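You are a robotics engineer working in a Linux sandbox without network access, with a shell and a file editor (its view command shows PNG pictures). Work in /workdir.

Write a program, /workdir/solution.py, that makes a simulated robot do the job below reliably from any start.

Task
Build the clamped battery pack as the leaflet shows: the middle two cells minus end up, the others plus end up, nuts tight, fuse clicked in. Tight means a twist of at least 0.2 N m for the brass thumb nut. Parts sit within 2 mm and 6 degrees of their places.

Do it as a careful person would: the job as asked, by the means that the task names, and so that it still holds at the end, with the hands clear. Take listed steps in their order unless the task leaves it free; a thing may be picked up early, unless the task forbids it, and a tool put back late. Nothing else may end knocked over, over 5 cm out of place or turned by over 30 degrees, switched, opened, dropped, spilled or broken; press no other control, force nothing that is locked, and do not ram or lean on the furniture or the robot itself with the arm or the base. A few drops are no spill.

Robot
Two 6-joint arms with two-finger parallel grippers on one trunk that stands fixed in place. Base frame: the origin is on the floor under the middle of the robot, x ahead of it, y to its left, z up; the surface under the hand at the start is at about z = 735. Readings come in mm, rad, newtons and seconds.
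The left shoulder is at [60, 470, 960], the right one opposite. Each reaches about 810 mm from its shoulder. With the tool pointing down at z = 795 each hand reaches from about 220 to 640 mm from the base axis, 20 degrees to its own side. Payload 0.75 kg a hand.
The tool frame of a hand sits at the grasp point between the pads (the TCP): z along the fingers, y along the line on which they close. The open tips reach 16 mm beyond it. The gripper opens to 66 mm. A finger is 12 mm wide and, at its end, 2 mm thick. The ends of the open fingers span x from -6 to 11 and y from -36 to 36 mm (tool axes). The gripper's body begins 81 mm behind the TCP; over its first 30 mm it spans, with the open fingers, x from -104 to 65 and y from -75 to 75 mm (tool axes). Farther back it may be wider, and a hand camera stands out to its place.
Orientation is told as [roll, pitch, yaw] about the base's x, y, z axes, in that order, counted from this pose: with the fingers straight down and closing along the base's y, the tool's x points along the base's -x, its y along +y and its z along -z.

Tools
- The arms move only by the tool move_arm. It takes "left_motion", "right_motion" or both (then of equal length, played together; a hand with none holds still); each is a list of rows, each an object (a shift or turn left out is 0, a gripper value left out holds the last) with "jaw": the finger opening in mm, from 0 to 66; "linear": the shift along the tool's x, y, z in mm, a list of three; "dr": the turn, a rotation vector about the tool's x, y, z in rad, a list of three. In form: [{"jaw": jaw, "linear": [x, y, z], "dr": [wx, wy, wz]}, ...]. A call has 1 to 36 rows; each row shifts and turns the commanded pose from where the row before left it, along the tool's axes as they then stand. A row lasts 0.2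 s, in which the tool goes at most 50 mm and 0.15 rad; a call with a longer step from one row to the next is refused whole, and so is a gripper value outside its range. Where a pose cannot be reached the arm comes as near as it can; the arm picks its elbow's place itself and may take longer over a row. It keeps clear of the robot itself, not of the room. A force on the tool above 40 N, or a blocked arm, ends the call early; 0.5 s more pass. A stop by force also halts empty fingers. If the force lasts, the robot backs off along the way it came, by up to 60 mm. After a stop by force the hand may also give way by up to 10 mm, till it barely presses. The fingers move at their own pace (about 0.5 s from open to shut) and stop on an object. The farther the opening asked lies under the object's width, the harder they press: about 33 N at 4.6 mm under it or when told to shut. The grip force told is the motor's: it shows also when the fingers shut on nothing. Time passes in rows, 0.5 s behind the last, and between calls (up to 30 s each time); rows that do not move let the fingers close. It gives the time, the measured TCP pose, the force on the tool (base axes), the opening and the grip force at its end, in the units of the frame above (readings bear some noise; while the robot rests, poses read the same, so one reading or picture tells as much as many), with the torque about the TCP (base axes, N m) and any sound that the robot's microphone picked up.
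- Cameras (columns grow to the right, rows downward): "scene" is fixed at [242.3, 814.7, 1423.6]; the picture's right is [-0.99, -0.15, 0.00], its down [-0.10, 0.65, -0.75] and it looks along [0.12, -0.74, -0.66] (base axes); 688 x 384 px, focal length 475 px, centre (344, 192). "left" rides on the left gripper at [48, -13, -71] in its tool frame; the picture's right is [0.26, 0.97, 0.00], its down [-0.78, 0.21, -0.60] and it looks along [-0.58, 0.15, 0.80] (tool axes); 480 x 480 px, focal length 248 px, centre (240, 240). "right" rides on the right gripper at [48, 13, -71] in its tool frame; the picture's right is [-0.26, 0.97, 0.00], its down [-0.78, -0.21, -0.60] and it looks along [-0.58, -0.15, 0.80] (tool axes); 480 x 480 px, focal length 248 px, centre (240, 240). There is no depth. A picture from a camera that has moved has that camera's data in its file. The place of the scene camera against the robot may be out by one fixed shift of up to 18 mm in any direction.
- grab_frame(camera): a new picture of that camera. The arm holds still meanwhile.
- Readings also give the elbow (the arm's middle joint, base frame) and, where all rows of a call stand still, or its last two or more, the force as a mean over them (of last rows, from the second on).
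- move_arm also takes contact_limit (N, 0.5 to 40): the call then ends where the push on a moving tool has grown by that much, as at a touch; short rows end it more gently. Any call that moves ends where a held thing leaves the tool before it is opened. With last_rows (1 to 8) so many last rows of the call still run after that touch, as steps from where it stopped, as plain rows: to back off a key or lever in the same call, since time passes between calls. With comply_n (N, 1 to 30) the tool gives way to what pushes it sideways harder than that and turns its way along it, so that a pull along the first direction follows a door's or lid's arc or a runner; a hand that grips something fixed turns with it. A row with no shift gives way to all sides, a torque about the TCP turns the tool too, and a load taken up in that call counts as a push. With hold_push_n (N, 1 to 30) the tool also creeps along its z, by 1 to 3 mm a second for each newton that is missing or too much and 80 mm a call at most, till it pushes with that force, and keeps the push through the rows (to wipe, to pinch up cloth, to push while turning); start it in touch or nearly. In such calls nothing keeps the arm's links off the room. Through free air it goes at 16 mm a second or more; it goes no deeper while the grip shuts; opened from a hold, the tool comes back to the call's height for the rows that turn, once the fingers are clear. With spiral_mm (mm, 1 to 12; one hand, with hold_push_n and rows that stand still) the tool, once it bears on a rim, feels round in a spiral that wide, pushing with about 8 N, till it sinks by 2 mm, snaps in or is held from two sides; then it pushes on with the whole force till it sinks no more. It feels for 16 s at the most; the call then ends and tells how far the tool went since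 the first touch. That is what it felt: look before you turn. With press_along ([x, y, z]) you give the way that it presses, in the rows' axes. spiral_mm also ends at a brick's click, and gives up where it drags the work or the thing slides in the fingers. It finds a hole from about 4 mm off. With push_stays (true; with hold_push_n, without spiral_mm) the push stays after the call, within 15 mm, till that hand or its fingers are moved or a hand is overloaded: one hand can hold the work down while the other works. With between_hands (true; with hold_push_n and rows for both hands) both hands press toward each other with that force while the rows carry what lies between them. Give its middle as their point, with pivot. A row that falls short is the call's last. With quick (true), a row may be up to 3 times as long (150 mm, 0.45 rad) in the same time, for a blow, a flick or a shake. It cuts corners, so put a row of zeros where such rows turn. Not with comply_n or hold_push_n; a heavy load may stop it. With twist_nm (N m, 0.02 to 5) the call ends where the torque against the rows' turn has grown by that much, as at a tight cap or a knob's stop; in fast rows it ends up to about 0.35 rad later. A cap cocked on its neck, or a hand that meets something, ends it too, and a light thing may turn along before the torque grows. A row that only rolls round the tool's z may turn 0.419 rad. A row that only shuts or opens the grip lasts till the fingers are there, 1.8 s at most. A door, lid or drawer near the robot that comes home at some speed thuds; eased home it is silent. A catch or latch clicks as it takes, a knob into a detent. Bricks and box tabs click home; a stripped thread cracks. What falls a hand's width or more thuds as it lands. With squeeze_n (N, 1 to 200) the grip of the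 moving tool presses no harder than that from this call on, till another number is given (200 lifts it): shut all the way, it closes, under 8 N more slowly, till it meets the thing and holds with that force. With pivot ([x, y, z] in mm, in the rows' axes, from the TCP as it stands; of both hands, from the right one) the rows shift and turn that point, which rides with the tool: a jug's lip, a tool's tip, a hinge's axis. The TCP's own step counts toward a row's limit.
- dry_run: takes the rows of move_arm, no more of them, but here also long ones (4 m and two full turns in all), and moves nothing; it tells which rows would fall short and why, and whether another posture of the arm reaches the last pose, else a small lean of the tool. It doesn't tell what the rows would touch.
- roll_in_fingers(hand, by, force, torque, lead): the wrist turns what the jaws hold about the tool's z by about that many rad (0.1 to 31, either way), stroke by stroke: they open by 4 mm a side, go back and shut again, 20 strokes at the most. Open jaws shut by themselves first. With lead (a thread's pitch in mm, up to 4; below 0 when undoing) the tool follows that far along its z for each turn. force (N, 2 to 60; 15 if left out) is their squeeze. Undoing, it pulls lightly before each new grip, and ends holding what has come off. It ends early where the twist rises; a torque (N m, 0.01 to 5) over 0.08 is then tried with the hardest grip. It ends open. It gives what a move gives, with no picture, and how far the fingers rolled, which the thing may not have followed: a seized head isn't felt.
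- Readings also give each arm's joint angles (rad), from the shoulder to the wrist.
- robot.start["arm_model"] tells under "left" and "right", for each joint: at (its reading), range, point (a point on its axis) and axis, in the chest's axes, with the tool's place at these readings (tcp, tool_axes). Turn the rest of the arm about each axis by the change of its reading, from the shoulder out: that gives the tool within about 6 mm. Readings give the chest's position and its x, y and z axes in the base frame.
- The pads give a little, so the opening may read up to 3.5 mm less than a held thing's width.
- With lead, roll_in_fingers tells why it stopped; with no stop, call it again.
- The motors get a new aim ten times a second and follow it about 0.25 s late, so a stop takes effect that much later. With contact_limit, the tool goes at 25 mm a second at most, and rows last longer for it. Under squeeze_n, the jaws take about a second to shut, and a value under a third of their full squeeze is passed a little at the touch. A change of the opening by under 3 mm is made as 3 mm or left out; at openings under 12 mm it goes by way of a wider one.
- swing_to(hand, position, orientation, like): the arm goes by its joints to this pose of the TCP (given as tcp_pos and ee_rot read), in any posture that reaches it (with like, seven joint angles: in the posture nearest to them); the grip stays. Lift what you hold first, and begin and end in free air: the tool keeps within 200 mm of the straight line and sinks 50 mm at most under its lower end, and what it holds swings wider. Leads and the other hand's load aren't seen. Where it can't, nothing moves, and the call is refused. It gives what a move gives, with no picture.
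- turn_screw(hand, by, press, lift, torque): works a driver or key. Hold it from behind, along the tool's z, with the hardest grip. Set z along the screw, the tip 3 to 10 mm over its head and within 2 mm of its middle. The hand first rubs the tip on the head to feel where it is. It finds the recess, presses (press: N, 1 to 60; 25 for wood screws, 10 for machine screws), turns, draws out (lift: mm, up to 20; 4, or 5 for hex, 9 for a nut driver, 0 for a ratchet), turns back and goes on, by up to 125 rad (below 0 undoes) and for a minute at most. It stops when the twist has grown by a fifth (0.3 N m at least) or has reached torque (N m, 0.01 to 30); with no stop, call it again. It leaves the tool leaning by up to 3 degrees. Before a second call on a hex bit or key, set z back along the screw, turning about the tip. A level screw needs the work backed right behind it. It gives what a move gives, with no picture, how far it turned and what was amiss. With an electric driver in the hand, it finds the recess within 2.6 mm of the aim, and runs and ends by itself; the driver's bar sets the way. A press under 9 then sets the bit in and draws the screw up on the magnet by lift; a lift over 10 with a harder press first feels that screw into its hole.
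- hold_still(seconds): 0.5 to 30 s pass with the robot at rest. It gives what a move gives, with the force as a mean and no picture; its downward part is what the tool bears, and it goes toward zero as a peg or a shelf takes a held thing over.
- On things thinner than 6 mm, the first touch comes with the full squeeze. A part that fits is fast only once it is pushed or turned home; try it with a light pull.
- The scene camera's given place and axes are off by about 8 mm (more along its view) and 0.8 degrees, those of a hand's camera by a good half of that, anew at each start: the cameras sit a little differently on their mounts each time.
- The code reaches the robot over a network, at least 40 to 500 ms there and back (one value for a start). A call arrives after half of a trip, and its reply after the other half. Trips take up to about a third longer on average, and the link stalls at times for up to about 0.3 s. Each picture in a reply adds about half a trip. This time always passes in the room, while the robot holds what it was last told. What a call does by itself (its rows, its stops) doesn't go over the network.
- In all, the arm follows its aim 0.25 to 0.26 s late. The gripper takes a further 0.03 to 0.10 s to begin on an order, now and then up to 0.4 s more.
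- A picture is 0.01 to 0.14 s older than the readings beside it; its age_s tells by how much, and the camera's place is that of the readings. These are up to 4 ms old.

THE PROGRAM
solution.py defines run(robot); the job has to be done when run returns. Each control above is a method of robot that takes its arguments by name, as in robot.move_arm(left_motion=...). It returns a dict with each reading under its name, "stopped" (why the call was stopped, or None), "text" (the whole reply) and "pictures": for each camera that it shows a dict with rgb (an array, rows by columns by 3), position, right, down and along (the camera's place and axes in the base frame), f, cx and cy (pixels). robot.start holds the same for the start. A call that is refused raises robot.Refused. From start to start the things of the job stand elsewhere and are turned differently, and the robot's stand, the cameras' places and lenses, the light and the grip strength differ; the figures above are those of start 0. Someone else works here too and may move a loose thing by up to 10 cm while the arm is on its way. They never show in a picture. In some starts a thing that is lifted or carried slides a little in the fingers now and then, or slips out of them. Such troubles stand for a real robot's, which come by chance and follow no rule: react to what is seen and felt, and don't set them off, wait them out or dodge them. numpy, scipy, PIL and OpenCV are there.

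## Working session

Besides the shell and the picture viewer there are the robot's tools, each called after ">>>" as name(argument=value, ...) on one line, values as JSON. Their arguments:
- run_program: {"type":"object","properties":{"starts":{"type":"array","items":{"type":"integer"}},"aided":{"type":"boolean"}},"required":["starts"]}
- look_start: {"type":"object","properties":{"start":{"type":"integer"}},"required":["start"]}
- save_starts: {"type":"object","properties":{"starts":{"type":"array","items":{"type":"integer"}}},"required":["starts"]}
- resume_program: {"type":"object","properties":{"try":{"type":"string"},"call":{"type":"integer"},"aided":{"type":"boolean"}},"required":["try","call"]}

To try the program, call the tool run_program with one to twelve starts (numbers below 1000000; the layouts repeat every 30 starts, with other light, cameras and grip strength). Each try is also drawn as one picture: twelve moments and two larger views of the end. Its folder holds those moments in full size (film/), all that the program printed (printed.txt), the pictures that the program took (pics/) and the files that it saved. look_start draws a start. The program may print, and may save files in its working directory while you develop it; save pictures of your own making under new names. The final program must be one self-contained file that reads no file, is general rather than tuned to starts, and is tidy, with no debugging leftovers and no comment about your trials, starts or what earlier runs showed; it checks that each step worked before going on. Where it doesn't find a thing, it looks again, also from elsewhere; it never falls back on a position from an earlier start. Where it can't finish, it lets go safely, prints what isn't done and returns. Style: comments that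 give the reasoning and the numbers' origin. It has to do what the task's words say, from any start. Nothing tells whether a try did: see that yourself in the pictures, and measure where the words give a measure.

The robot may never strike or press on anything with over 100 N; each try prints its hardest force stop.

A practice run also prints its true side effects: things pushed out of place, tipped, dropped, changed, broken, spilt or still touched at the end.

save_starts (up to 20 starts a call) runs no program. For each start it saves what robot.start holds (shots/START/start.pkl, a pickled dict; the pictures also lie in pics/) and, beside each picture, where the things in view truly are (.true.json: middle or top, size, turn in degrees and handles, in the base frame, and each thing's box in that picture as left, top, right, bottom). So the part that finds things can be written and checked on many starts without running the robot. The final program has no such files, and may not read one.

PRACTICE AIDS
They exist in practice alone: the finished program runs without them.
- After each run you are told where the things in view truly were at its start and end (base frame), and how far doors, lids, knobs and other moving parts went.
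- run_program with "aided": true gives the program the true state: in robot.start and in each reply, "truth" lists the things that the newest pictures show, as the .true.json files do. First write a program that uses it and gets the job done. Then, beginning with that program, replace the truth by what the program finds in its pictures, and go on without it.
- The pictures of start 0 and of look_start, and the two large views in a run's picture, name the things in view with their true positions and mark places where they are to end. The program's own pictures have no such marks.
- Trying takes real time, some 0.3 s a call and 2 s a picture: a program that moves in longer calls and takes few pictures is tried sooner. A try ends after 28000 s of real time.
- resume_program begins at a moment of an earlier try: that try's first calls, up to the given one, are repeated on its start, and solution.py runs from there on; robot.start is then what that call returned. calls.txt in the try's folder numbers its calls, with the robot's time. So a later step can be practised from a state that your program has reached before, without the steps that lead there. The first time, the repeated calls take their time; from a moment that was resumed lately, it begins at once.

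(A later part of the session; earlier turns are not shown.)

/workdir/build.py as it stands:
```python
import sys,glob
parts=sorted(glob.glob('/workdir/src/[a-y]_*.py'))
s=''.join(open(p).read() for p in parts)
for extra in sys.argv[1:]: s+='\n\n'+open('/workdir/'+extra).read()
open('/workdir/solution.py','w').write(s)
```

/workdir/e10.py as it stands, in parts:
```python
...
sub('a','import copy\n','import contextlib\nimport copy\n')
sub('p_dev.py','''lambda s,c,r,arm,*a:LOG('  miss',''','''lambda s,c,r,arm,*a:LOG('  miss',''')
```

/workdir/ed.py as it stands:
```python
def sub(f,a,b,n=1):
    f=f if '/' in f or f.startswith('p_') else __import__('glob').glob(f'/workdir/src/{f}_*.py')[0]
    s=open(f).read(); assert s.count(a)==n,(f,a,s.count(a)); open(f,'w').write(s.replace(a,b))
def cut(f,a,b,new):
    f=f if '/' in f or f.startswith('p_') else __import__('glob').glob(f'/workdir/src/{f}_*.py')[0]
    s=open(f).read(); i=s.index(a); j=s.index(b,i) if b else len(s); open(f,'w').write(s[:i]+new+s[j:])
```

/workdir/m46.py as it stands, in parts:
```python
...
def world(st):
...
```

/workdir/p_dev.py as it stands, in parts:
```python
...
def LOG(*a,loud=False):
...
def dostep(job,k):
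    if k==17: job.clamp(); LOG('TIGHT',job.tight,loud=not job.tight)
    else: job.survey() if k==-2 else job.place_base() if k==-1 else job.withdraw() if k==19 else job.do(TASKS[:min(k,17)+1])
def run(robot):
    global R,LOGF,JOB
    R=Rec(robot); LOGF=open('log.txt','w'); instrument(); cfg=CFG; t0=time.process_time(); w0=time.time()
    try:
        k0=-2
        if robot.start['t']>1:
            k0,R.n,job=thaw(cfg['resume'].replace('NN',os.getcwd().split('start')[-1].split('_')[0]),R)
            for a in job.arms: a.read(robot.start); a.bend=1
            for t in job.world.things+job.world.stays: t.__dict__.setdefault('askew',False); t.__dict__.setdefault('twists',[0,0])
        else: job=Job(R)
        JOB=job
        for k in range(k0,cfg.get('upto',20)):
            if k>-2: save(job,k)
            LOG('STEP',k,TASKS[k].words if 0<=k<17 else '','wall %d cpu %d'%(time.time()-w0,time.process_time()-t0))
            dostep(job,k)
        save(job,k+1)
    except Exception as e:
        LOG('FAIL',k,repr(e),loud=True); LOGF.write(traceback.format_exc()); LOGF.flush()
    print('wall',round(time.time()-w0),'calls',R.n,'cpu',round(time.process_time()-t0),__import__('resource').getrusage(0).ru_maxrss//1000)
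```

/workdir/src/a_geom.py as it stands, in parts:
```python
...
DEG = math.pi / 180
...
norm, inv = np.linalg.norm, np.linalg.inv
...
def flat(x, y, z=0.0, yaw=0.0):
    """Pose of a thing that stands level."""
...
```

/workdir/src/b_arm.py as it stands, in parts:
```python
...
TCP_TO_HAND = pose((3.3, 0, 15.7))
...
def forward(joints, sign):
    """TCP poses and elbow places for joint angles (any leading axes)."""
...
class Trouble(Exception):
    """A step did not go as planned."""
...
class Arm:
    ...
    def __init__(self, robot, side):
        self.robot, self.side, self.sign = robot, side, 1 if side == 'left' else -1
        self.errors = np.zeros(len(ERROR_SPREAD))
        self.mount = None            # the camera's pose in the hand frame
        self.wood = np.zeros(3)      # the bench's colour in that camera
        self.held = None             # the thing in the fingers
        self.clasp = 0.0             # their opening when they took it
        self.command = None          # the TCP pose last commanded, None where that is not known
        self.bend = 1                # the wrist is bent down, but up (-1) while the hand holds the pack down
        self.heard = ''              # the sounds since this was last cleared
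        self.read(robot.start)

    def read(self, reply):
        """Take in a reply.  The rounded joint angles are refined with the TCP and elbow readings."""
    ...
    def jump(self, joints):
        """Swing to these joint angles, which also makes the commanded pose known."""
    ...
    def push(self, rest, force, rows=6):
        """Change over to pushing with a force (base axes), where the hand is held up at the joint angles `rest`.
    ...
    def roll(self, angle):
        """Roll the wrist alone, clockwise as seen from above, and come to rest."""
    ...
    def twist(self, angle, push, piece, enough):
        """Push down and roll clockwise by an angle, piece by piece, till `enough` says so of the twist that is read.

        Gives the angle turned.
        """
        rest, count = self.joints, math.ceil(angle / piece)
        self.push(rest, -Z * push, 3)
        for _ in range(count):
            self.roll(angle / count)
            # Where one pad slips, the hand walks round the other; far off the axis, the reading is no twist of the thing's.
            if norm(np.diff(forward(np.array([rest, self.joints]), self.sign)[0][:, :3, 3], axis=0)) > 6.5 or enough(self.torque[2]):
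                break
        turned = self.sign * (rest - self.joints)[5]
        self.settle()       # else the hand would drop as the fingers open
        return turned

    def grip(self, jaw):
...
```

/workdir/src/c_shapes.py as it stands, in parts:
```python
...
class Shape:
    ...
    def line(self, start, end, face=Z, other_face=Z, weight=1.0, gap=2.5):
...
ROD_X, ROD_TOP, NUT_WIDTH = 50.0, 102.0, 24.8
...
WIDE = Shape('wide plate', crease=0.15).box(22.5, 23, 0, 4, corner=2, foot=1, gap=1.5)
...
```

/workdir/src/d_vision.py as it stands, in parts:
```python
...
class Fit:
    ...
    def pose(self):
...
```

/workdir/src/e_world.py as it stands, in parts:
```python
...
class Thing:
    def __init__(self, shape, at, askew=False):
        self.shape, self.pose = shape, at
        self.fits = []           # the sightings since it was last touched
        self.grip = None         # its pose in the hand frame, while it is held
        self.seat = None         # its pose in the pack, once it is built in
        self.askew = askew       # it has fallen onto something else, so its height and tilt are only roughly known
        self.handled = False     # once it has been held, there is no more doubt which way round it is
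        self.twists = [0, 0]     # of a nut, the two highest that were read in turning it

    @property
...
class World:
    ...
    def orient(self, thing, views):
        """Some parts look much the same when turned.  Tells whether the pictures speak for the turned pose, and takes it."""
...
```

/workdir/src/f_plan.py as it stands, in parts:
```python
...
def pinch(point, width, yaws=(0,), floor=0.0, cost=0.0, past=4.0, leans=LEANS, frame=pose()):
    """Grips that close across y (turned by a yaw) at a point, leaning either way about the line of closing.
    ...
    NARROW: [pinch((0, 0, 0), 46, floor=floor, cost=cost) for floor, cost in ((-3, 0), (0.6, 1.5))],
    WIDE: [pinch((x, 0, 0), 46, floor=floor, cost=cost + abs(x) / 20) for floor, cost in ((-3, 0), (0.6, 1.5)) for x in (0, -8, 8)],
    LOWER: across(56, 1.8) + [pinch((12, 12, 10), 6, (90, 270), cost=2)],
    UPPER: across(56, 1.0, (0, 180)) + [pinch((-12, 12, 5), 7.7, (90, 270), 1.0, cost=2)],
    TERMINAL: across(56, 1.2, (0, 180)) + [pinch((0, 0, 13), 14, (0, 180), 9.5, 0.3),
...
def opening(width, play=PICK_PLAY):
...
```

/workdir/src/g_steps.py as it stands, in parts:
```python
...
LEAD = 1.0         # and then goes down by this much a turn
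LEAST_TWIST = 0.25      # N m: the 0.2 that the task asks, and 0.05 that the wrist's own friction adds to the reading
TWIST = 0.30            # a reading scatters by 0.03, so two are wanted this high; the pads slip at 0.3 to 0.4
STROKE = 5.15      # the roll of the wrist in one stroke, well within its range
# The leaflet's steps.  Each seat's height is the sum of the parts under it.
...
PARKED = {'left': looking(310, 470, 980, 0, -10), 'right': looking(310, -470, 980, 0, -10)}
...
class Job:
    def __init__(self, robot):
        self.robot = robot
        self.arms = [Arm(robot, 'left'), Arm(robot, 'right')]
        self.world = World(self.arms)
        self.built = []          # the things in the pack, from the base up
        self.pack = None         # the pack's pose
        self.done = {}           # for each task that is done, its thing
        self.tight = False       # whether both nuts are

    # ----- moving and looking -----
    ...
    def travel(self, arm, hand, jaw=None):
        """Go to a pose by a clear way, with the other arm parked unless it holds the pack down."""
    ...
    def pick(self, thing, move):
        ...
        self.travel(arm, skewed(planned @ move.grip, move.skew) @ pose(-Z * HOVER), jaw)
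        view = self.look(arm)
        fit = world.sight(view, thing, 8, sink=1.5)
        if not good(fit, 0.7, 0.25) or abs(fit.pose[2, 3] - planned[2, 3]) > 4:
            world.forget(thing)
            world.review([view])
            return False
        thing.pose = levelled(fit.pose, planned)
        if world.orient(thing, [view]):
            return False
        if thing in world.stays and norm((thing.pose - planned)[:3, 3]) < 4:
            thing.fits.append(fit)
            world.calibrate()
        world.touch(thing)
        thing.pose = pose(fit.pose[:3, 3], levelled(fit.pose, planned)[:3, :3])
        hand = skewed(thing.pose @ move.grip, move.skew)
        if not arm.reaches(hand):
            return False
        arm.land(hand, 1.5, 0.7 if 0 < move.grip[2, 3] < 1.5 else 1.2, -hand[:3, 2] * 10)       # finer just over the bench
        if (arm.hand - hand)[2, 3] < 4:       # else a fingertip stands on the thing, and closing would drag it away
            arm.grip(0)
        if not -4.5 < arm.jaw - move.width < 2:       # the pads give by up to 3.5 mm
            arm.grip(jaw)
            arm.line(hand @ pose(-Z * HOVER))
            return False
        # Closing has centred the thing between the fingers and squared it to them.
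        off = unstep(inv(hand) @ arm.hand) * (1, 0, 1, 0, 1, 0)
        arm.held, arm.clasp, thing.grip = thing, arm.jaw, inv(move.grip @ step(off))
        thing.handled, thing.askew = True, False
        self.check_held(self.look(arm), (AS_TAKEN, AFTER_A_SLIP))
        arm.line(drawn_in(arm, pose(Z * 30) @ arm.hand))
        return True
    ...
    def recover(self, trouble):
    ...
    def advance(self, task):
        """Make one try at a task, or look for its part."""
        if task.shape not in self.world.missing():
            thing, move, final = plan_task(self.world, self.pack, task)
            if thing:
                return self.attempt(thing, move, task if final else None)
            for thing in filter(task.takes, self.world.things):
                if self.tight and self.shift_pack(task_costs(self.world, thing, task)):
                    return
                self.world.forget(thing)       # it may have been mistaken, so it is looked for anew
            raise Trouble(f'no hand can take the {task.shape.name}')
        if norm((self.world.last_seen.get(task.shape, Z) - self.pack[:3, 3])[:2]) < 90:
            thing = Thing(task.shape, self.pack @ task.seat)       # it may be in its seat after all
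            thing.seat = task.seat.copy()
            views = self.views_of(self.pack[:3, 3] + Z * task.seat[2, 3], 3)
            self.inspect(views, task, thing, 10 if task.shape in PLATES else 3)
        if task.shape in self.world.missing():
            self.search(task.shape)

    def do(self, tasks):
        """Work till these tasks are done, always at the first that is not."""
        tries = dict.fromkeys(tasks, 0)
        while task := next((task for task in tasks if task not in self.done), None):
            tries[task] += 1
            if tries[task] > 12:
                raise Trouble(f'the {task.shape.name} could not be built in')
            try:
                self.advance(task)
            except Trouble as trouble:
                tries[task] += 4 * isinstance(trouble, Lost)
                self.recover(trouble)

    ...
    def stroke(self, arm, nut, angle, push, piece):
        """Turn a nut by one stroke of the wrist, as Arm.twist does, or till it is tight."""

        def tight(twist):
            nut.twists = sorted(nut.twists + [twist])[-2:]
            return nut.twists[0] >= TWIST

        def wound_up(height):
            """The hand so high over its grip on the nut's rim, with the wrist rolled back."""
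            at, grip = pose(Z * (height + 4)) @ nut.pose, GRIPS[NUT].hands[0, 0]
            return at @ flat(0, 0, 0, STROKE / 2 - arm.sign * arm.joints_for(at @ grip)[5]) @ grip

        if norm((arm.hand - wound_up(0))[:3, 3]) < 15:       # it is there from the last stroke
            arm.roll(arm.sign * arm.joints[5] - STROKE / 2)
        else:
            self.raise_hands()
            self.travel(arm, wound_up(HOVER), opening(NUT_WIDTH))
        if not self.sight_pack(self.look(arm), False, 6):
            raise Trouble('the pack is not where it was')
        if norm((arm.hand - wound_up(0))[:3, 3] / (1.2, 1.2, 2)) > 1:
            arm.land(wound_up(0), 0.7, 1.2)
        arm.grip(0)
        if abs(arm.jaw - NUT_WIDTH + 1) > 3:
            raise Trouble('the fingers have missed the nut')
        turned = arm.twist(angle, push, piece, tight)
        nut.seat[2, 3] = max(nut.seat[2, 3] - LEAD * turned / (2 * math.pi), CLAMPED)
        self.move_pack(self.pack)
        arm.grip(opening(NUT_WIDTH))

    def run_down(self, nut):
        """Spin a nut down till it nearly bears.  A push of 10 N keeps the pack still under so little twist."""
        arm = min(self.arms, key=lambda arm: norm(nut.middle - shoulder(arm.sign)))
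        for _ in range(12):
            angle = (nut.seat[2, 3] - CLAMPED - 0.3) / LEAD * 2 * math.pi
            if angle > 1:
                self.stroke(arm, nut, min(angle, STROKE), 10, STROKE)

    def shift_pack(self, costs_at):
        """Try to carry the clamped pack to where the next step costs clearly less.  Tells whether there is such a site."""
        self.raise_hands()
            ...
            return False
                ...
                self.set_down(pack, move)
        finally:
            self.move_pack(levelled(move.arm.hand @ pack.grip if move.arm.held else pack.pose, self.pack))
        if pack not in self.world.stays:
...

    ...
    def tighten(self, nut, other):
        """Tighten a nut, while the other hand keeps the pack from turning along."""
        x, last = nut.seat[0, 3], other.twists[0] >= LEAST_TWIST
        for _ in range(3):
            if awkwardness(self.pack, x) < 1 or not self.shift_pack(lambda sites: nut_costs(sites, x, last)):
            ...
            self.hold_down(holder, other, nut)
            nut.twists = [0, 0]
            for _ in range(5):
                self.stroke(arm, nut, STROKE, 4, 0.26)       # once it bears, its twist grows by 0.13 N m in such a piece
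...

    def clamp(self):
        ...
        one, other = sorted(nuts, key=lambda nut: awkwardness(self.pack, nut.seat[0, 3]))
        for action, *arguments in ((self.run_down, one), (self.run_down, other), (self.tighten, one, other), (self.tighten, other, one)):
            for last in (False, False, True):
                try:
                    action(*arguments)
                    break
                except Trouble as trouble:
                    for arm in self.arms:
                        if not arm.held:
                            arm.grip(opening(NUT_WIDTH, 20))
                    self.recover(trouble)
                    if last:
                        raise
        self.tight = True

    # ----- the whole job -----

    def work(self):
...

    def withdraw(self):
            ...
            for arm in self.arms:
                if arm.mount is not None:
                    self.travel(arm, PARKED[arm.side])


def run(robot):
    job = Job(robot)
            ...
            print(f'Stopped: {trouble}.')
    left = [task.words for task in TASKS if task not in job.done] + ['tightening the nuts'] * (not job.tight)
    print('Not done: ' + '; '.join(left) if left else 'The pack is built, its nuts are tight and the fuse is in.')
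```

```bash
cd /workdir && cp -r src src_bak6 && cat > e15.py <<'E'
from ed import *
# wide plate: which way round, by the jaws
sub('f',"""    WIDE: [pinch((x, 0, 0), 46, floor=floor, cost=cost + abs(x) / 20) for floor, cost in ((-3, 0), (0.6, 1.5)) for x in (0, -8, 8)],
""","""    WIDE: [pinch((x, 0, 0), 46, floor=floor, cost=cost + abs(x) / 20) for floor, cost in ((-3, 0), (0.6, 1.5)) for x in (0, -8, 8)]
    + [pinch((0, 0, 0), 45, [90], 0.6, cost=3)],
""")
sub('g',"""        if world.orient(thing, [view]):
            return False
        if thing in world.stays""","""        if world.orient(thing, [view]):
            thing.handled = thing.shape is WIDE       # pictures may go on disagreeing about that one, and the fingers will tell
            return False
        if thing in world.stays""")
sub('g',"""        if not -4.5 < arm.jaw - move.width < 2:       # the pads give by up to 3.5 mm
            arm.grip(jaw)
""","""        # The wide plate is 45 by 46 mm, and the pads give 0.9 mm on it.  On other things they give up to 3.5 mm.
        turned = thing.shape is WIDE and round(arm.jaw + 0.9) + move.width == 45 + 46
        if turned or not -4.5 < arm.jaw - move.width < 2:
            if thing.shape is WIDE:
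                thing.pose, thing.handled = thing.pose @ flat(0, 0, 0, 90 * DEG * turned), turned
            arm.grip(jaw)
""")
sub('e',"""        self.handled = False     # once it has been held, there is no more doubt which way round it is
        self.twists = [0, 0]     # of a nut, the two highest that were read in turning it
""","""        self.handled = False     # once it has been held, pictures are no longer asked which way round it is
        self.twists = [0, 0]     # of a nut, the two highest that were read in tightening it
""")
# tightening
sub('b',"""        rest, count = self.joints, math.ceil(angle / piece)
        self.push(rest, -Z * push, 3)
        for _ in range(count):
            self.roll(angle / count)
            # Where one pad slips, the hand walks round the other; far off the axis, the reading is no twist of the thing's.
            if norm(np.diff(forward(np.array([rest, self.joints]), self.sign)[0][:, :3, 3], axis=0)) > 6.5 or enough(self.torque[2]):
                break
""","""        rest, jaw, count = self.joints, self.jaw, math.ceil(angle / piece)
        self.push(rest, -Z * push, 3)
        for _ in range(count):
            self.roll(angle / count)
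            # Where one pad slips, the hand walks round the other; far off the axis, the reading is no twist of the thing's.
            walk = norm(np.diff(forward(np.array([rest, self.joints]), self.sign)[0][:, :3, 3], axis=0))
            if walk > 5.5 or self.jaw < jaw - 1.5 or enough(self.torque[2]):
                break
""")
sub('g',"""LEAST_TWIST = 0.25      # N m: the 0.2 that the task asks, and 0.05 that the wrist's own friction adds to the reading
TWIST = 0.30            # a reading scatters by 0.03, so two are wanted this high; the pads slip at 0.3 to 0.4
""","""TIGHT = 0.2        # N m, from the task
# The wrist's own friction adds 0.05 N m to a reading, which scatters by 0.03.  So two readings are wanted as high as the
# first of these.  The pads may slip over the nut's corners before that; then less has to do, stroke by stroke.
TWISTS = TIGHT + np.array([0.10, 0.10, 0.07, 0.07, 0.05, 0.05])
""")
sub('g',"""        self.tight = False       # whether both nuts are
""","""        self.twist = 0.0         # the twist that both nuts have been found to bear
""")
sub('g',"if self.tight and self.shift_pack(","if self.twist >= TIGHT and self.shift_pack(")
sub('g',"return nut.twists[0] >= TWIST\n","return nut.twists[0] >= TWISTS[0]\n")
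sub('g',"""        if norm((arm.hand - wound_up(0))[:3, 3]) < 15:       # it is there from the last stroke
            arm.roll(""","""        if norm((arm.hand - wound_up(0))[:3, 3]) < 18:       # it is there from the last stroke
            if norm((arm.hand @ inv(TCP_TO_HAND) - nut.pose)[:2, 3]) > 2.5:       # so far off its axis, a finger would hit it
                arm.line(pose(Z * 17) @ arm.hand, 6)
            arm.roll(""")
sub('g',"""                self.stroke(arm, nut, min(angle, STROKE), 10, STROKE)
""","""                self.stroke(arm, nut, min(angle, STROKE), 10, STROKE)
        nut.twists = [0, 0]
""")
sub('g',"other.twists[0] >= LEAST_TWIST\n","other.twists[0] >= TIGHT\n")
cut('g',"""            nut.twists = [0, 0]
            for _ in range(5):""","        finally:\n            arm.grip(opening(NUT_WIDTH))","""            for wanted in TWISTS:
                if nut.twists[0] < wanted:
                    self.stroke(arm, nut, STROKE, 4, 0.2)       # once it bears, its twist grows by 0.1 N m in such a piece
            if nut.twists[0] < TWISTS[-1]:
                raise Trouble('a nut does not get tight')
""")
cut('g',"        for action, *arguments in ((self.run_down, one)","    # ----- the whole job","""        for action, *arguments in ((self.run_down, one), (self.run_down, other),
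                                   (self.tighten, one, other), (self.tighten, other, one)):
            for _ in range(4):
                try:
                    action(*arguments)
                    break
                except Trouble as trouble:
                    for arm in self.arms:
                        if not arm.held:
                            arm.grip(opening(NUT_WIDTH, 20))
                    self.recover(trouble)
        self.twist = min(nut.twists[0] for nut in nuts)
        if self.twist < TIGHT:
            raise Trouble('the nuts could not be tightened')

""")
sub('g',"['tightening the nuts'] * (not job.tight)","['making sure of tight nuts'] * int(job.twist < TWISTS[-1])")
sub('g',"if tries[task] > 12:","if tries[task] > 20:")
sub('g',"tries[task] += 4 * isinstance(trouble, Lost)","tries[task] += 7 * isinstance(trouble, Lost)       # three searches of the whole bench are enough")
sub('g',"""                if arm.mount is not None:
                    self.travel(arm, PARKED[arm.side])
""","""                if arm.mount is not None:
                    self.travel(arm, PARKED[arm.side])
            for arm in self.arms:
                arm.jump(arm.home)
""")
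sub('b',"""        self.read(robot.start)
""","""        self.read(robot.start)
        self.home = self.joints      # where it stood at the start, high over the bench
""")
sub('p_dev.py',"LOG('TIGHT',job.tight,loud=not job.tight)","LOG('TIGHT',float(job.twist),loud=job.twist<0.27)")
sub('p_dev.py',"for a in job.arms: a.read(robot.start); a.bend=1","job.__dict__.setdefault('twist',0.0)\n            for a in job.arms: a.read(robot.start); a.bend=1; a.__dict__.setdefault('home',a.joints)")
E
python3 e15.py && grep -n "LEAST_TWIST\|TWIST\b\|\.tight" src/*.py; cat src/c_shapes.py | sed -n 105,265p
```

```text
src/g_steps.py:686:                                   (self.tighten, one, other), (self.tighten, other, one)):

    def hulls(self):
        """The corners of each solid."""
        return [grid(*box.T) for box in self.boxes] + [
            np.array([(x + i, y + j, z) for i, j in circle(radius) for z in (low, high)])
            for x, y, radius, low, high, _ in self.posts]

    def middle(self):
        return (self.skin.min(0) + self.skin.max(0)) / 2


ROD_X, ROD_TOP, NUT_WIDTH = 50.0, 102.0, 24.8
SLOTS = [(x, y) for x in (-24.0, 0.0, 24.0) for y in (-12.0, 12.0)]


def slab(name, half_y, top, ends, divider=None):
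    """One of the four big parts: 124 long with round corners, and perhaps two plate pockets in a 2 mm ridge."""
    shape = Shape(name, ends).box(62, half_y, 0, top, corner=5)
    if divider:
        ridge = top + 2
        shape.edges = shape.edges[(np.abs(shape.edges[:, 0]) > 42) | (shape.edges[:, 2] < 1)]
        for side in (1, -1):
            shape.line((-40, 28.1 * side, ridge), (40, 28.1 * side, ridge), Y * side, Z)
            shape.line((divider + 0.6 * side, -24, ridge), (divider + 0.6 * side, 24, ridge), weight=0.5)
            shape.solid((-41, 26.1 * side - 2, top), (41, 26.1 * side + 2, ridge))
            shape.solid((38.4 * side - 2.6, -28, top), (38.4 * side + 2.6, 28, ridge))
        shape.rectangle(0, 0, 35.7, 24.1, ridge, 0.3, 2.5)
    return shape


def bored(shape, top, rod_hole, cell_hole=None):
    for x in (-ROD_X, ROD_X):
        shape.ring(x, 0, rod_hole, top)
    for x, y in SLOTS if cell_hole else ():
        shape.ring(x, y, cell_hole, top)
    return shape


def labelled(shape, top):
    """The red plus label and the black minus label."""
    return shape.rectangle(51, -19, 8, 5, top).rectangle(-51, -19, 8, 5, top)


def with_rods(shape):
    for x in (-ROD_X, ROD_X):
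        shape.post(x, 0, 2.9, 10, ROD_TOP - 1, weight=0.6, foot=0, top=0.5).ring(x, 0, 1.9, ROD_TOP, 0.5)      # chamfered
    return shape


BASE = with_rods(labelled(slab('base', 29, 10, 1, divider=-12), 10))
BASE.edges[BASE.edges[:, 2] == 0, 2] = 2       # its sides end 2 mm over the bench
LOWER = bored(slab('lower frame', 28, 12, 2), 12, 4.1, 10)
UPPER = bored(slab('upper frame', 28, 7, 1, divider=12), 7, 3.5, 9.5)
TERMINAL = bored(labelled(slab('terminal plate', 28, 8, 1), 8), 8, 3.5)
TERMINAL.box(17, 7, 8, 19, foot=1, gap=1.5).rectangle(0, 0, 11.2, 2, 19, 0.5)      # the fuse holder and its slot
TERMINAL.post(24, 18.5, 4.3, 8, 15, top=0.3).post(-24, 18.5, 4.3, 8, 15, top=0.3)
NARROW = Shape('narrow plate', crease=0.15).box(10.5, 23, 0, 4, corner=2, foot=1, gap=1.5)
WIDE = Shape('wide plate', crease=0.15).box(22.5, 23, 0, 4, corner=2, foot=1, gap=1.5)
CELL = Shape('cell', 0).post(0, 0, 9, 0.8, 64.5, weight=0.6, foot=0.6, top=0)       # z points to its plus end
CELL.ring(0, 0, 7.35, 0.1, 2.0, -Z).ring(0, 0, 9, 9.3, 1.5, None)                   # the minus cap and the black band
CELL.ring(0, 0, 9, 63, 0.6, None).ring(0, 0, 7.95, 64.5, 2.0).ring(0, 0, 3.45, 65.2, 0.7)      # the plus cap
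SLEEVE = Shape('sleeve', 0).post(0, 0, 8, 0, 46).ring(0, 0, 3.3, 46).ring(0, 0, 3.3, 0, face=-Z)
NUT = Shape('nut', 0).post(0, 0, 12.4, 5, 14, foot=0.6).ring(0, 0, 2.7, 14, 2.0)
NUT.post(0, 0, 7, 0, 5, weight=0.2, foot=0, top=0)
FUSE = Shape('fuse').box(14.3, 4.35, 10, 30, foot=0.7, gap=1.5)
FUSE.box(4.1, 0.5, 0, 10, foot=1, gap=1.5, x=6).box(4.1, 0.5, 0, 10, foot=1, gap=1.5, x=-6)
RODS = with_rods(Shape('rods'))
PACK = Shape('pack', 1).solid((-62, -28, 0), (62, 28, 91)).solid((-17, -7, 91), (17, 7, 102))       # as it is carried
PACK.post(ROD_X, 0, 12.4, 96, 106, 0, 0, 0).post(-ROD_X, 0, 12.4, 96, 106, 0, 0, 0)
PACK.edges = TERMINAL.edges + np.eye(13)[2] * 83       # what shows of it is the terminal plate
SLABS, PLATES = (BASE, LOWER, UPPER, TERMINAL), (NARROW, WIDE)
COUNTS = {BASE: 1, LOWER: 1, UPPER: 1, TERMINAL: 1, WIDE: 2, NARROW: 2, CELL: 6, SLEEVE: 2, NUT: 2, FUSE: 1}


class Stance:
    """A way that a part can rest on the bench, and the pattern of colour that it then shows."""

    def __init__(self, shape, rests, pattern, usual=True):
        self.shape, self.rests = shape, rests      # its possible poses in the pattern's frame
        self.pattern = pattern                     # (colour, height, points, weight); weight below 0: not this colour
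        self.usual = usual                         # False: only after a fall
        self.round = shape.ends == 0 and rests[0][2, 2] > 0.5


def oblong(colour, half_x, half_y, z):
    def rim(grow):
        corners = np.array([(1, 1), (-1, 1), (-1, -1), (1, -1), (1, 1)]) * (half_x + grow, half_y + grow)
        return np.vstack([np.linspace(a, b, 11)[1::2] for a, b in zip(corners, corners[1:])])
    return [(colour, z, rim(-2.5), 0.5), (colour, z, rim(3), -0.5)]


def circle(radius):
    return about(2, np.linspace(0, 2 * math.pi, 12, endpoint=False))[:, :2, 0] * radius


def washer(colour, radius, z):
    return [(colour, z, circle(0.68 * radius), 0.5), (colour, z, circle(0.5), -0.25),
            (colour, z, circle(radius + 3), -0.25)]


def standing_cell(floor, in_block):
    """A bright cap over a purple side, with or without the block's grey round it."""
    return [('white', floor + 65, circle(4.5), 0.3), ('white', floor + 65, circle(9.5), -0.2),
            *(('purple', floor + z, np.zeros((1, 2)), 0.1) for z in (24, 32, 40)),
            ('grey', BLOCK_TOP, circle(14), 0.2 if in_block else -0.2)]


def lying(length, radius):
    """A thing on its side, its middle over the origin, pointing either way along x."""
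    return [pose(Z * radius, rot(Z * turn) @ rot(Y * 90 * DEG) @ rot(Z * 90 * DEG)) @ pose(-Z * length / 2)
            for turn in (0, math.pi)]


EITHER_WAY = [pose(), flat(0, 0, 0, math.pi)]
END_OVER_END = pose(Z * 65, rot(X * math.pi))                # of a cell
LOOKALIKE = {BASE: EITHER_WAY[1], UPPER: EITHER_WAY[1], TERMINAL: EITHER_WAY[1], CELL: END_OVER_END,
             WIDE: flat(0, 0, 0, 90 * DEG)}
RACK, BLOCK_FLOOR, BLOCK_TOP, FUSE_STAND = 12, 4, 20, 6      # how high the rack, cell block and stand carry their parts
WELL = Shape('cell block').solid((-21, -21, 0), (21, 21, BLOCK_TOP))
STAND = Shape('fuse stand').solid((-16, -7, -FUSE_STAND), (16, 7, 9))       # in the fuse's frame
STANCES = [
    Stance(UPPER, EITHER_WAY, oblong('orange', 62, 28, 7)),
    Stance(LOWER, [pose()], oblong('grey', 62, 28, 12)),
    Stance(BASE, EITHER_WAY, oblong('grey', 62, 29, 10)),
    Stance(TERMINAL, EITHER_WAY, oblong('grey', 62, 28, 8)),
    *(Stance(plate, [pose(Z * z)], oblong('orange', half, 23, z + 4), usual=z > 0)
      for plate, half in ((WIDE, 22.5), (NARROW, 10.5)) for z in (RACK, 0)),
    Stance(CELL, [pose(Z * BLOCK_FLOOR), pose(Z * BLOCK_FLOOR) @ END_OVER_END], standing_cell(BLOCK_FLOOR, True)),
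    Stance(CELL, [pose(), END_OVER_END], standing_cell(0, False)),
    Stance(CELL, lying(65, 9)[:1], oblong('purple', 29, 9, 9), usual=False),
    Stance(SLEEVE, [pose()], washer('white', 8, 46)),
    Stance(SLEEVE, lying(46, 8)[:1], oblong('white', 23, 8, 8), usual=False),
    Stance(NUT, [pose()], washer('yellow', 12.4, 14)),
    Stance(NUT, lying(19, 12.4), oblong('yellow', 6, 12.4, 12.4), usual=False),
    Stance(FUSE, [pose(Z * FUSE_STAND)], oblong('yellow', 14.5, 4.5, FUSE_STAND + 30)),
    Stance(FUSE, lying(40, 4.5), oblong('yellow', 10, 14.5, 9)),
    Stance(PACK, EITHER_WAY, oblong('grey', 62, 28, 91)),
]


def finger_edges(jaw):
    """The fingers' edges that their own camera sees against the bench, in the hand frame."""
    shape = Shape('fingers')
    for side in (1, -1):
        for start, end, weight, gap in (((4.8, 0, 0), (-4.9, 0, 0), 1, 1),
                                        ((-4.9, 0, 0), (-26.7, 6.05, -60.7), 1, 2),
                                        ((4.8, 2.03, 0), (12.7, 19.1, -39), 1, 1.5),
                                        ((-2, 2, -19.5), (-21, 7.4, -71.7), 0.5, 2)):
            shape.line(*(np.add(p, Y * jaw / 2) * (1, side, 1) for p in (start, end)), X, -Z, weight, gap)
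    return shape


def finger_hulls(jaw):
    """Corners of the convex pieces of both fingers: tapered blade, knuckle and carriage."""
    pieces = [[(x, y, 0) for x in (-4.9, 4.8) for y in (0, 2)]
              + [(x, y, z) for x, z in ((16.1, -55.7), (-28.5, -65.7)) for y in (5, 26.5)],
              [(x, y, z) for x, z in ((16.1, -54.7), (26, -62), (26.5, -71), (20, -85), (-33.5, -85), (-33.5, -70),
                                      (-26.5, -60.7)) for y in (5, 27)]]
    return [(np.array(piece) + Y * jaw / 2) * (1, side, 1) for piece in pieces for side in (1, -1)]
```

```bash
cd /workdir && export OMP_NUM_THREADS=1 OPENBLAS_NUM_THREADS=1 && python3 build.py p_dev.py && python3 -c "
import runpy; m=runpy.run_path('solution.py'); print(m['TWISTS'], m['GRIPS'][m['WIDE']].builds.sum(), len(m['GRIPS'][m['WIDE']].builds))" && python3 -m pyflakes solution.py 2>&1 | head
```

```text
[0.3  0.3  0.27 0.27 0.25 0.25] 30 91
python3.13: No module named pyflakes
```

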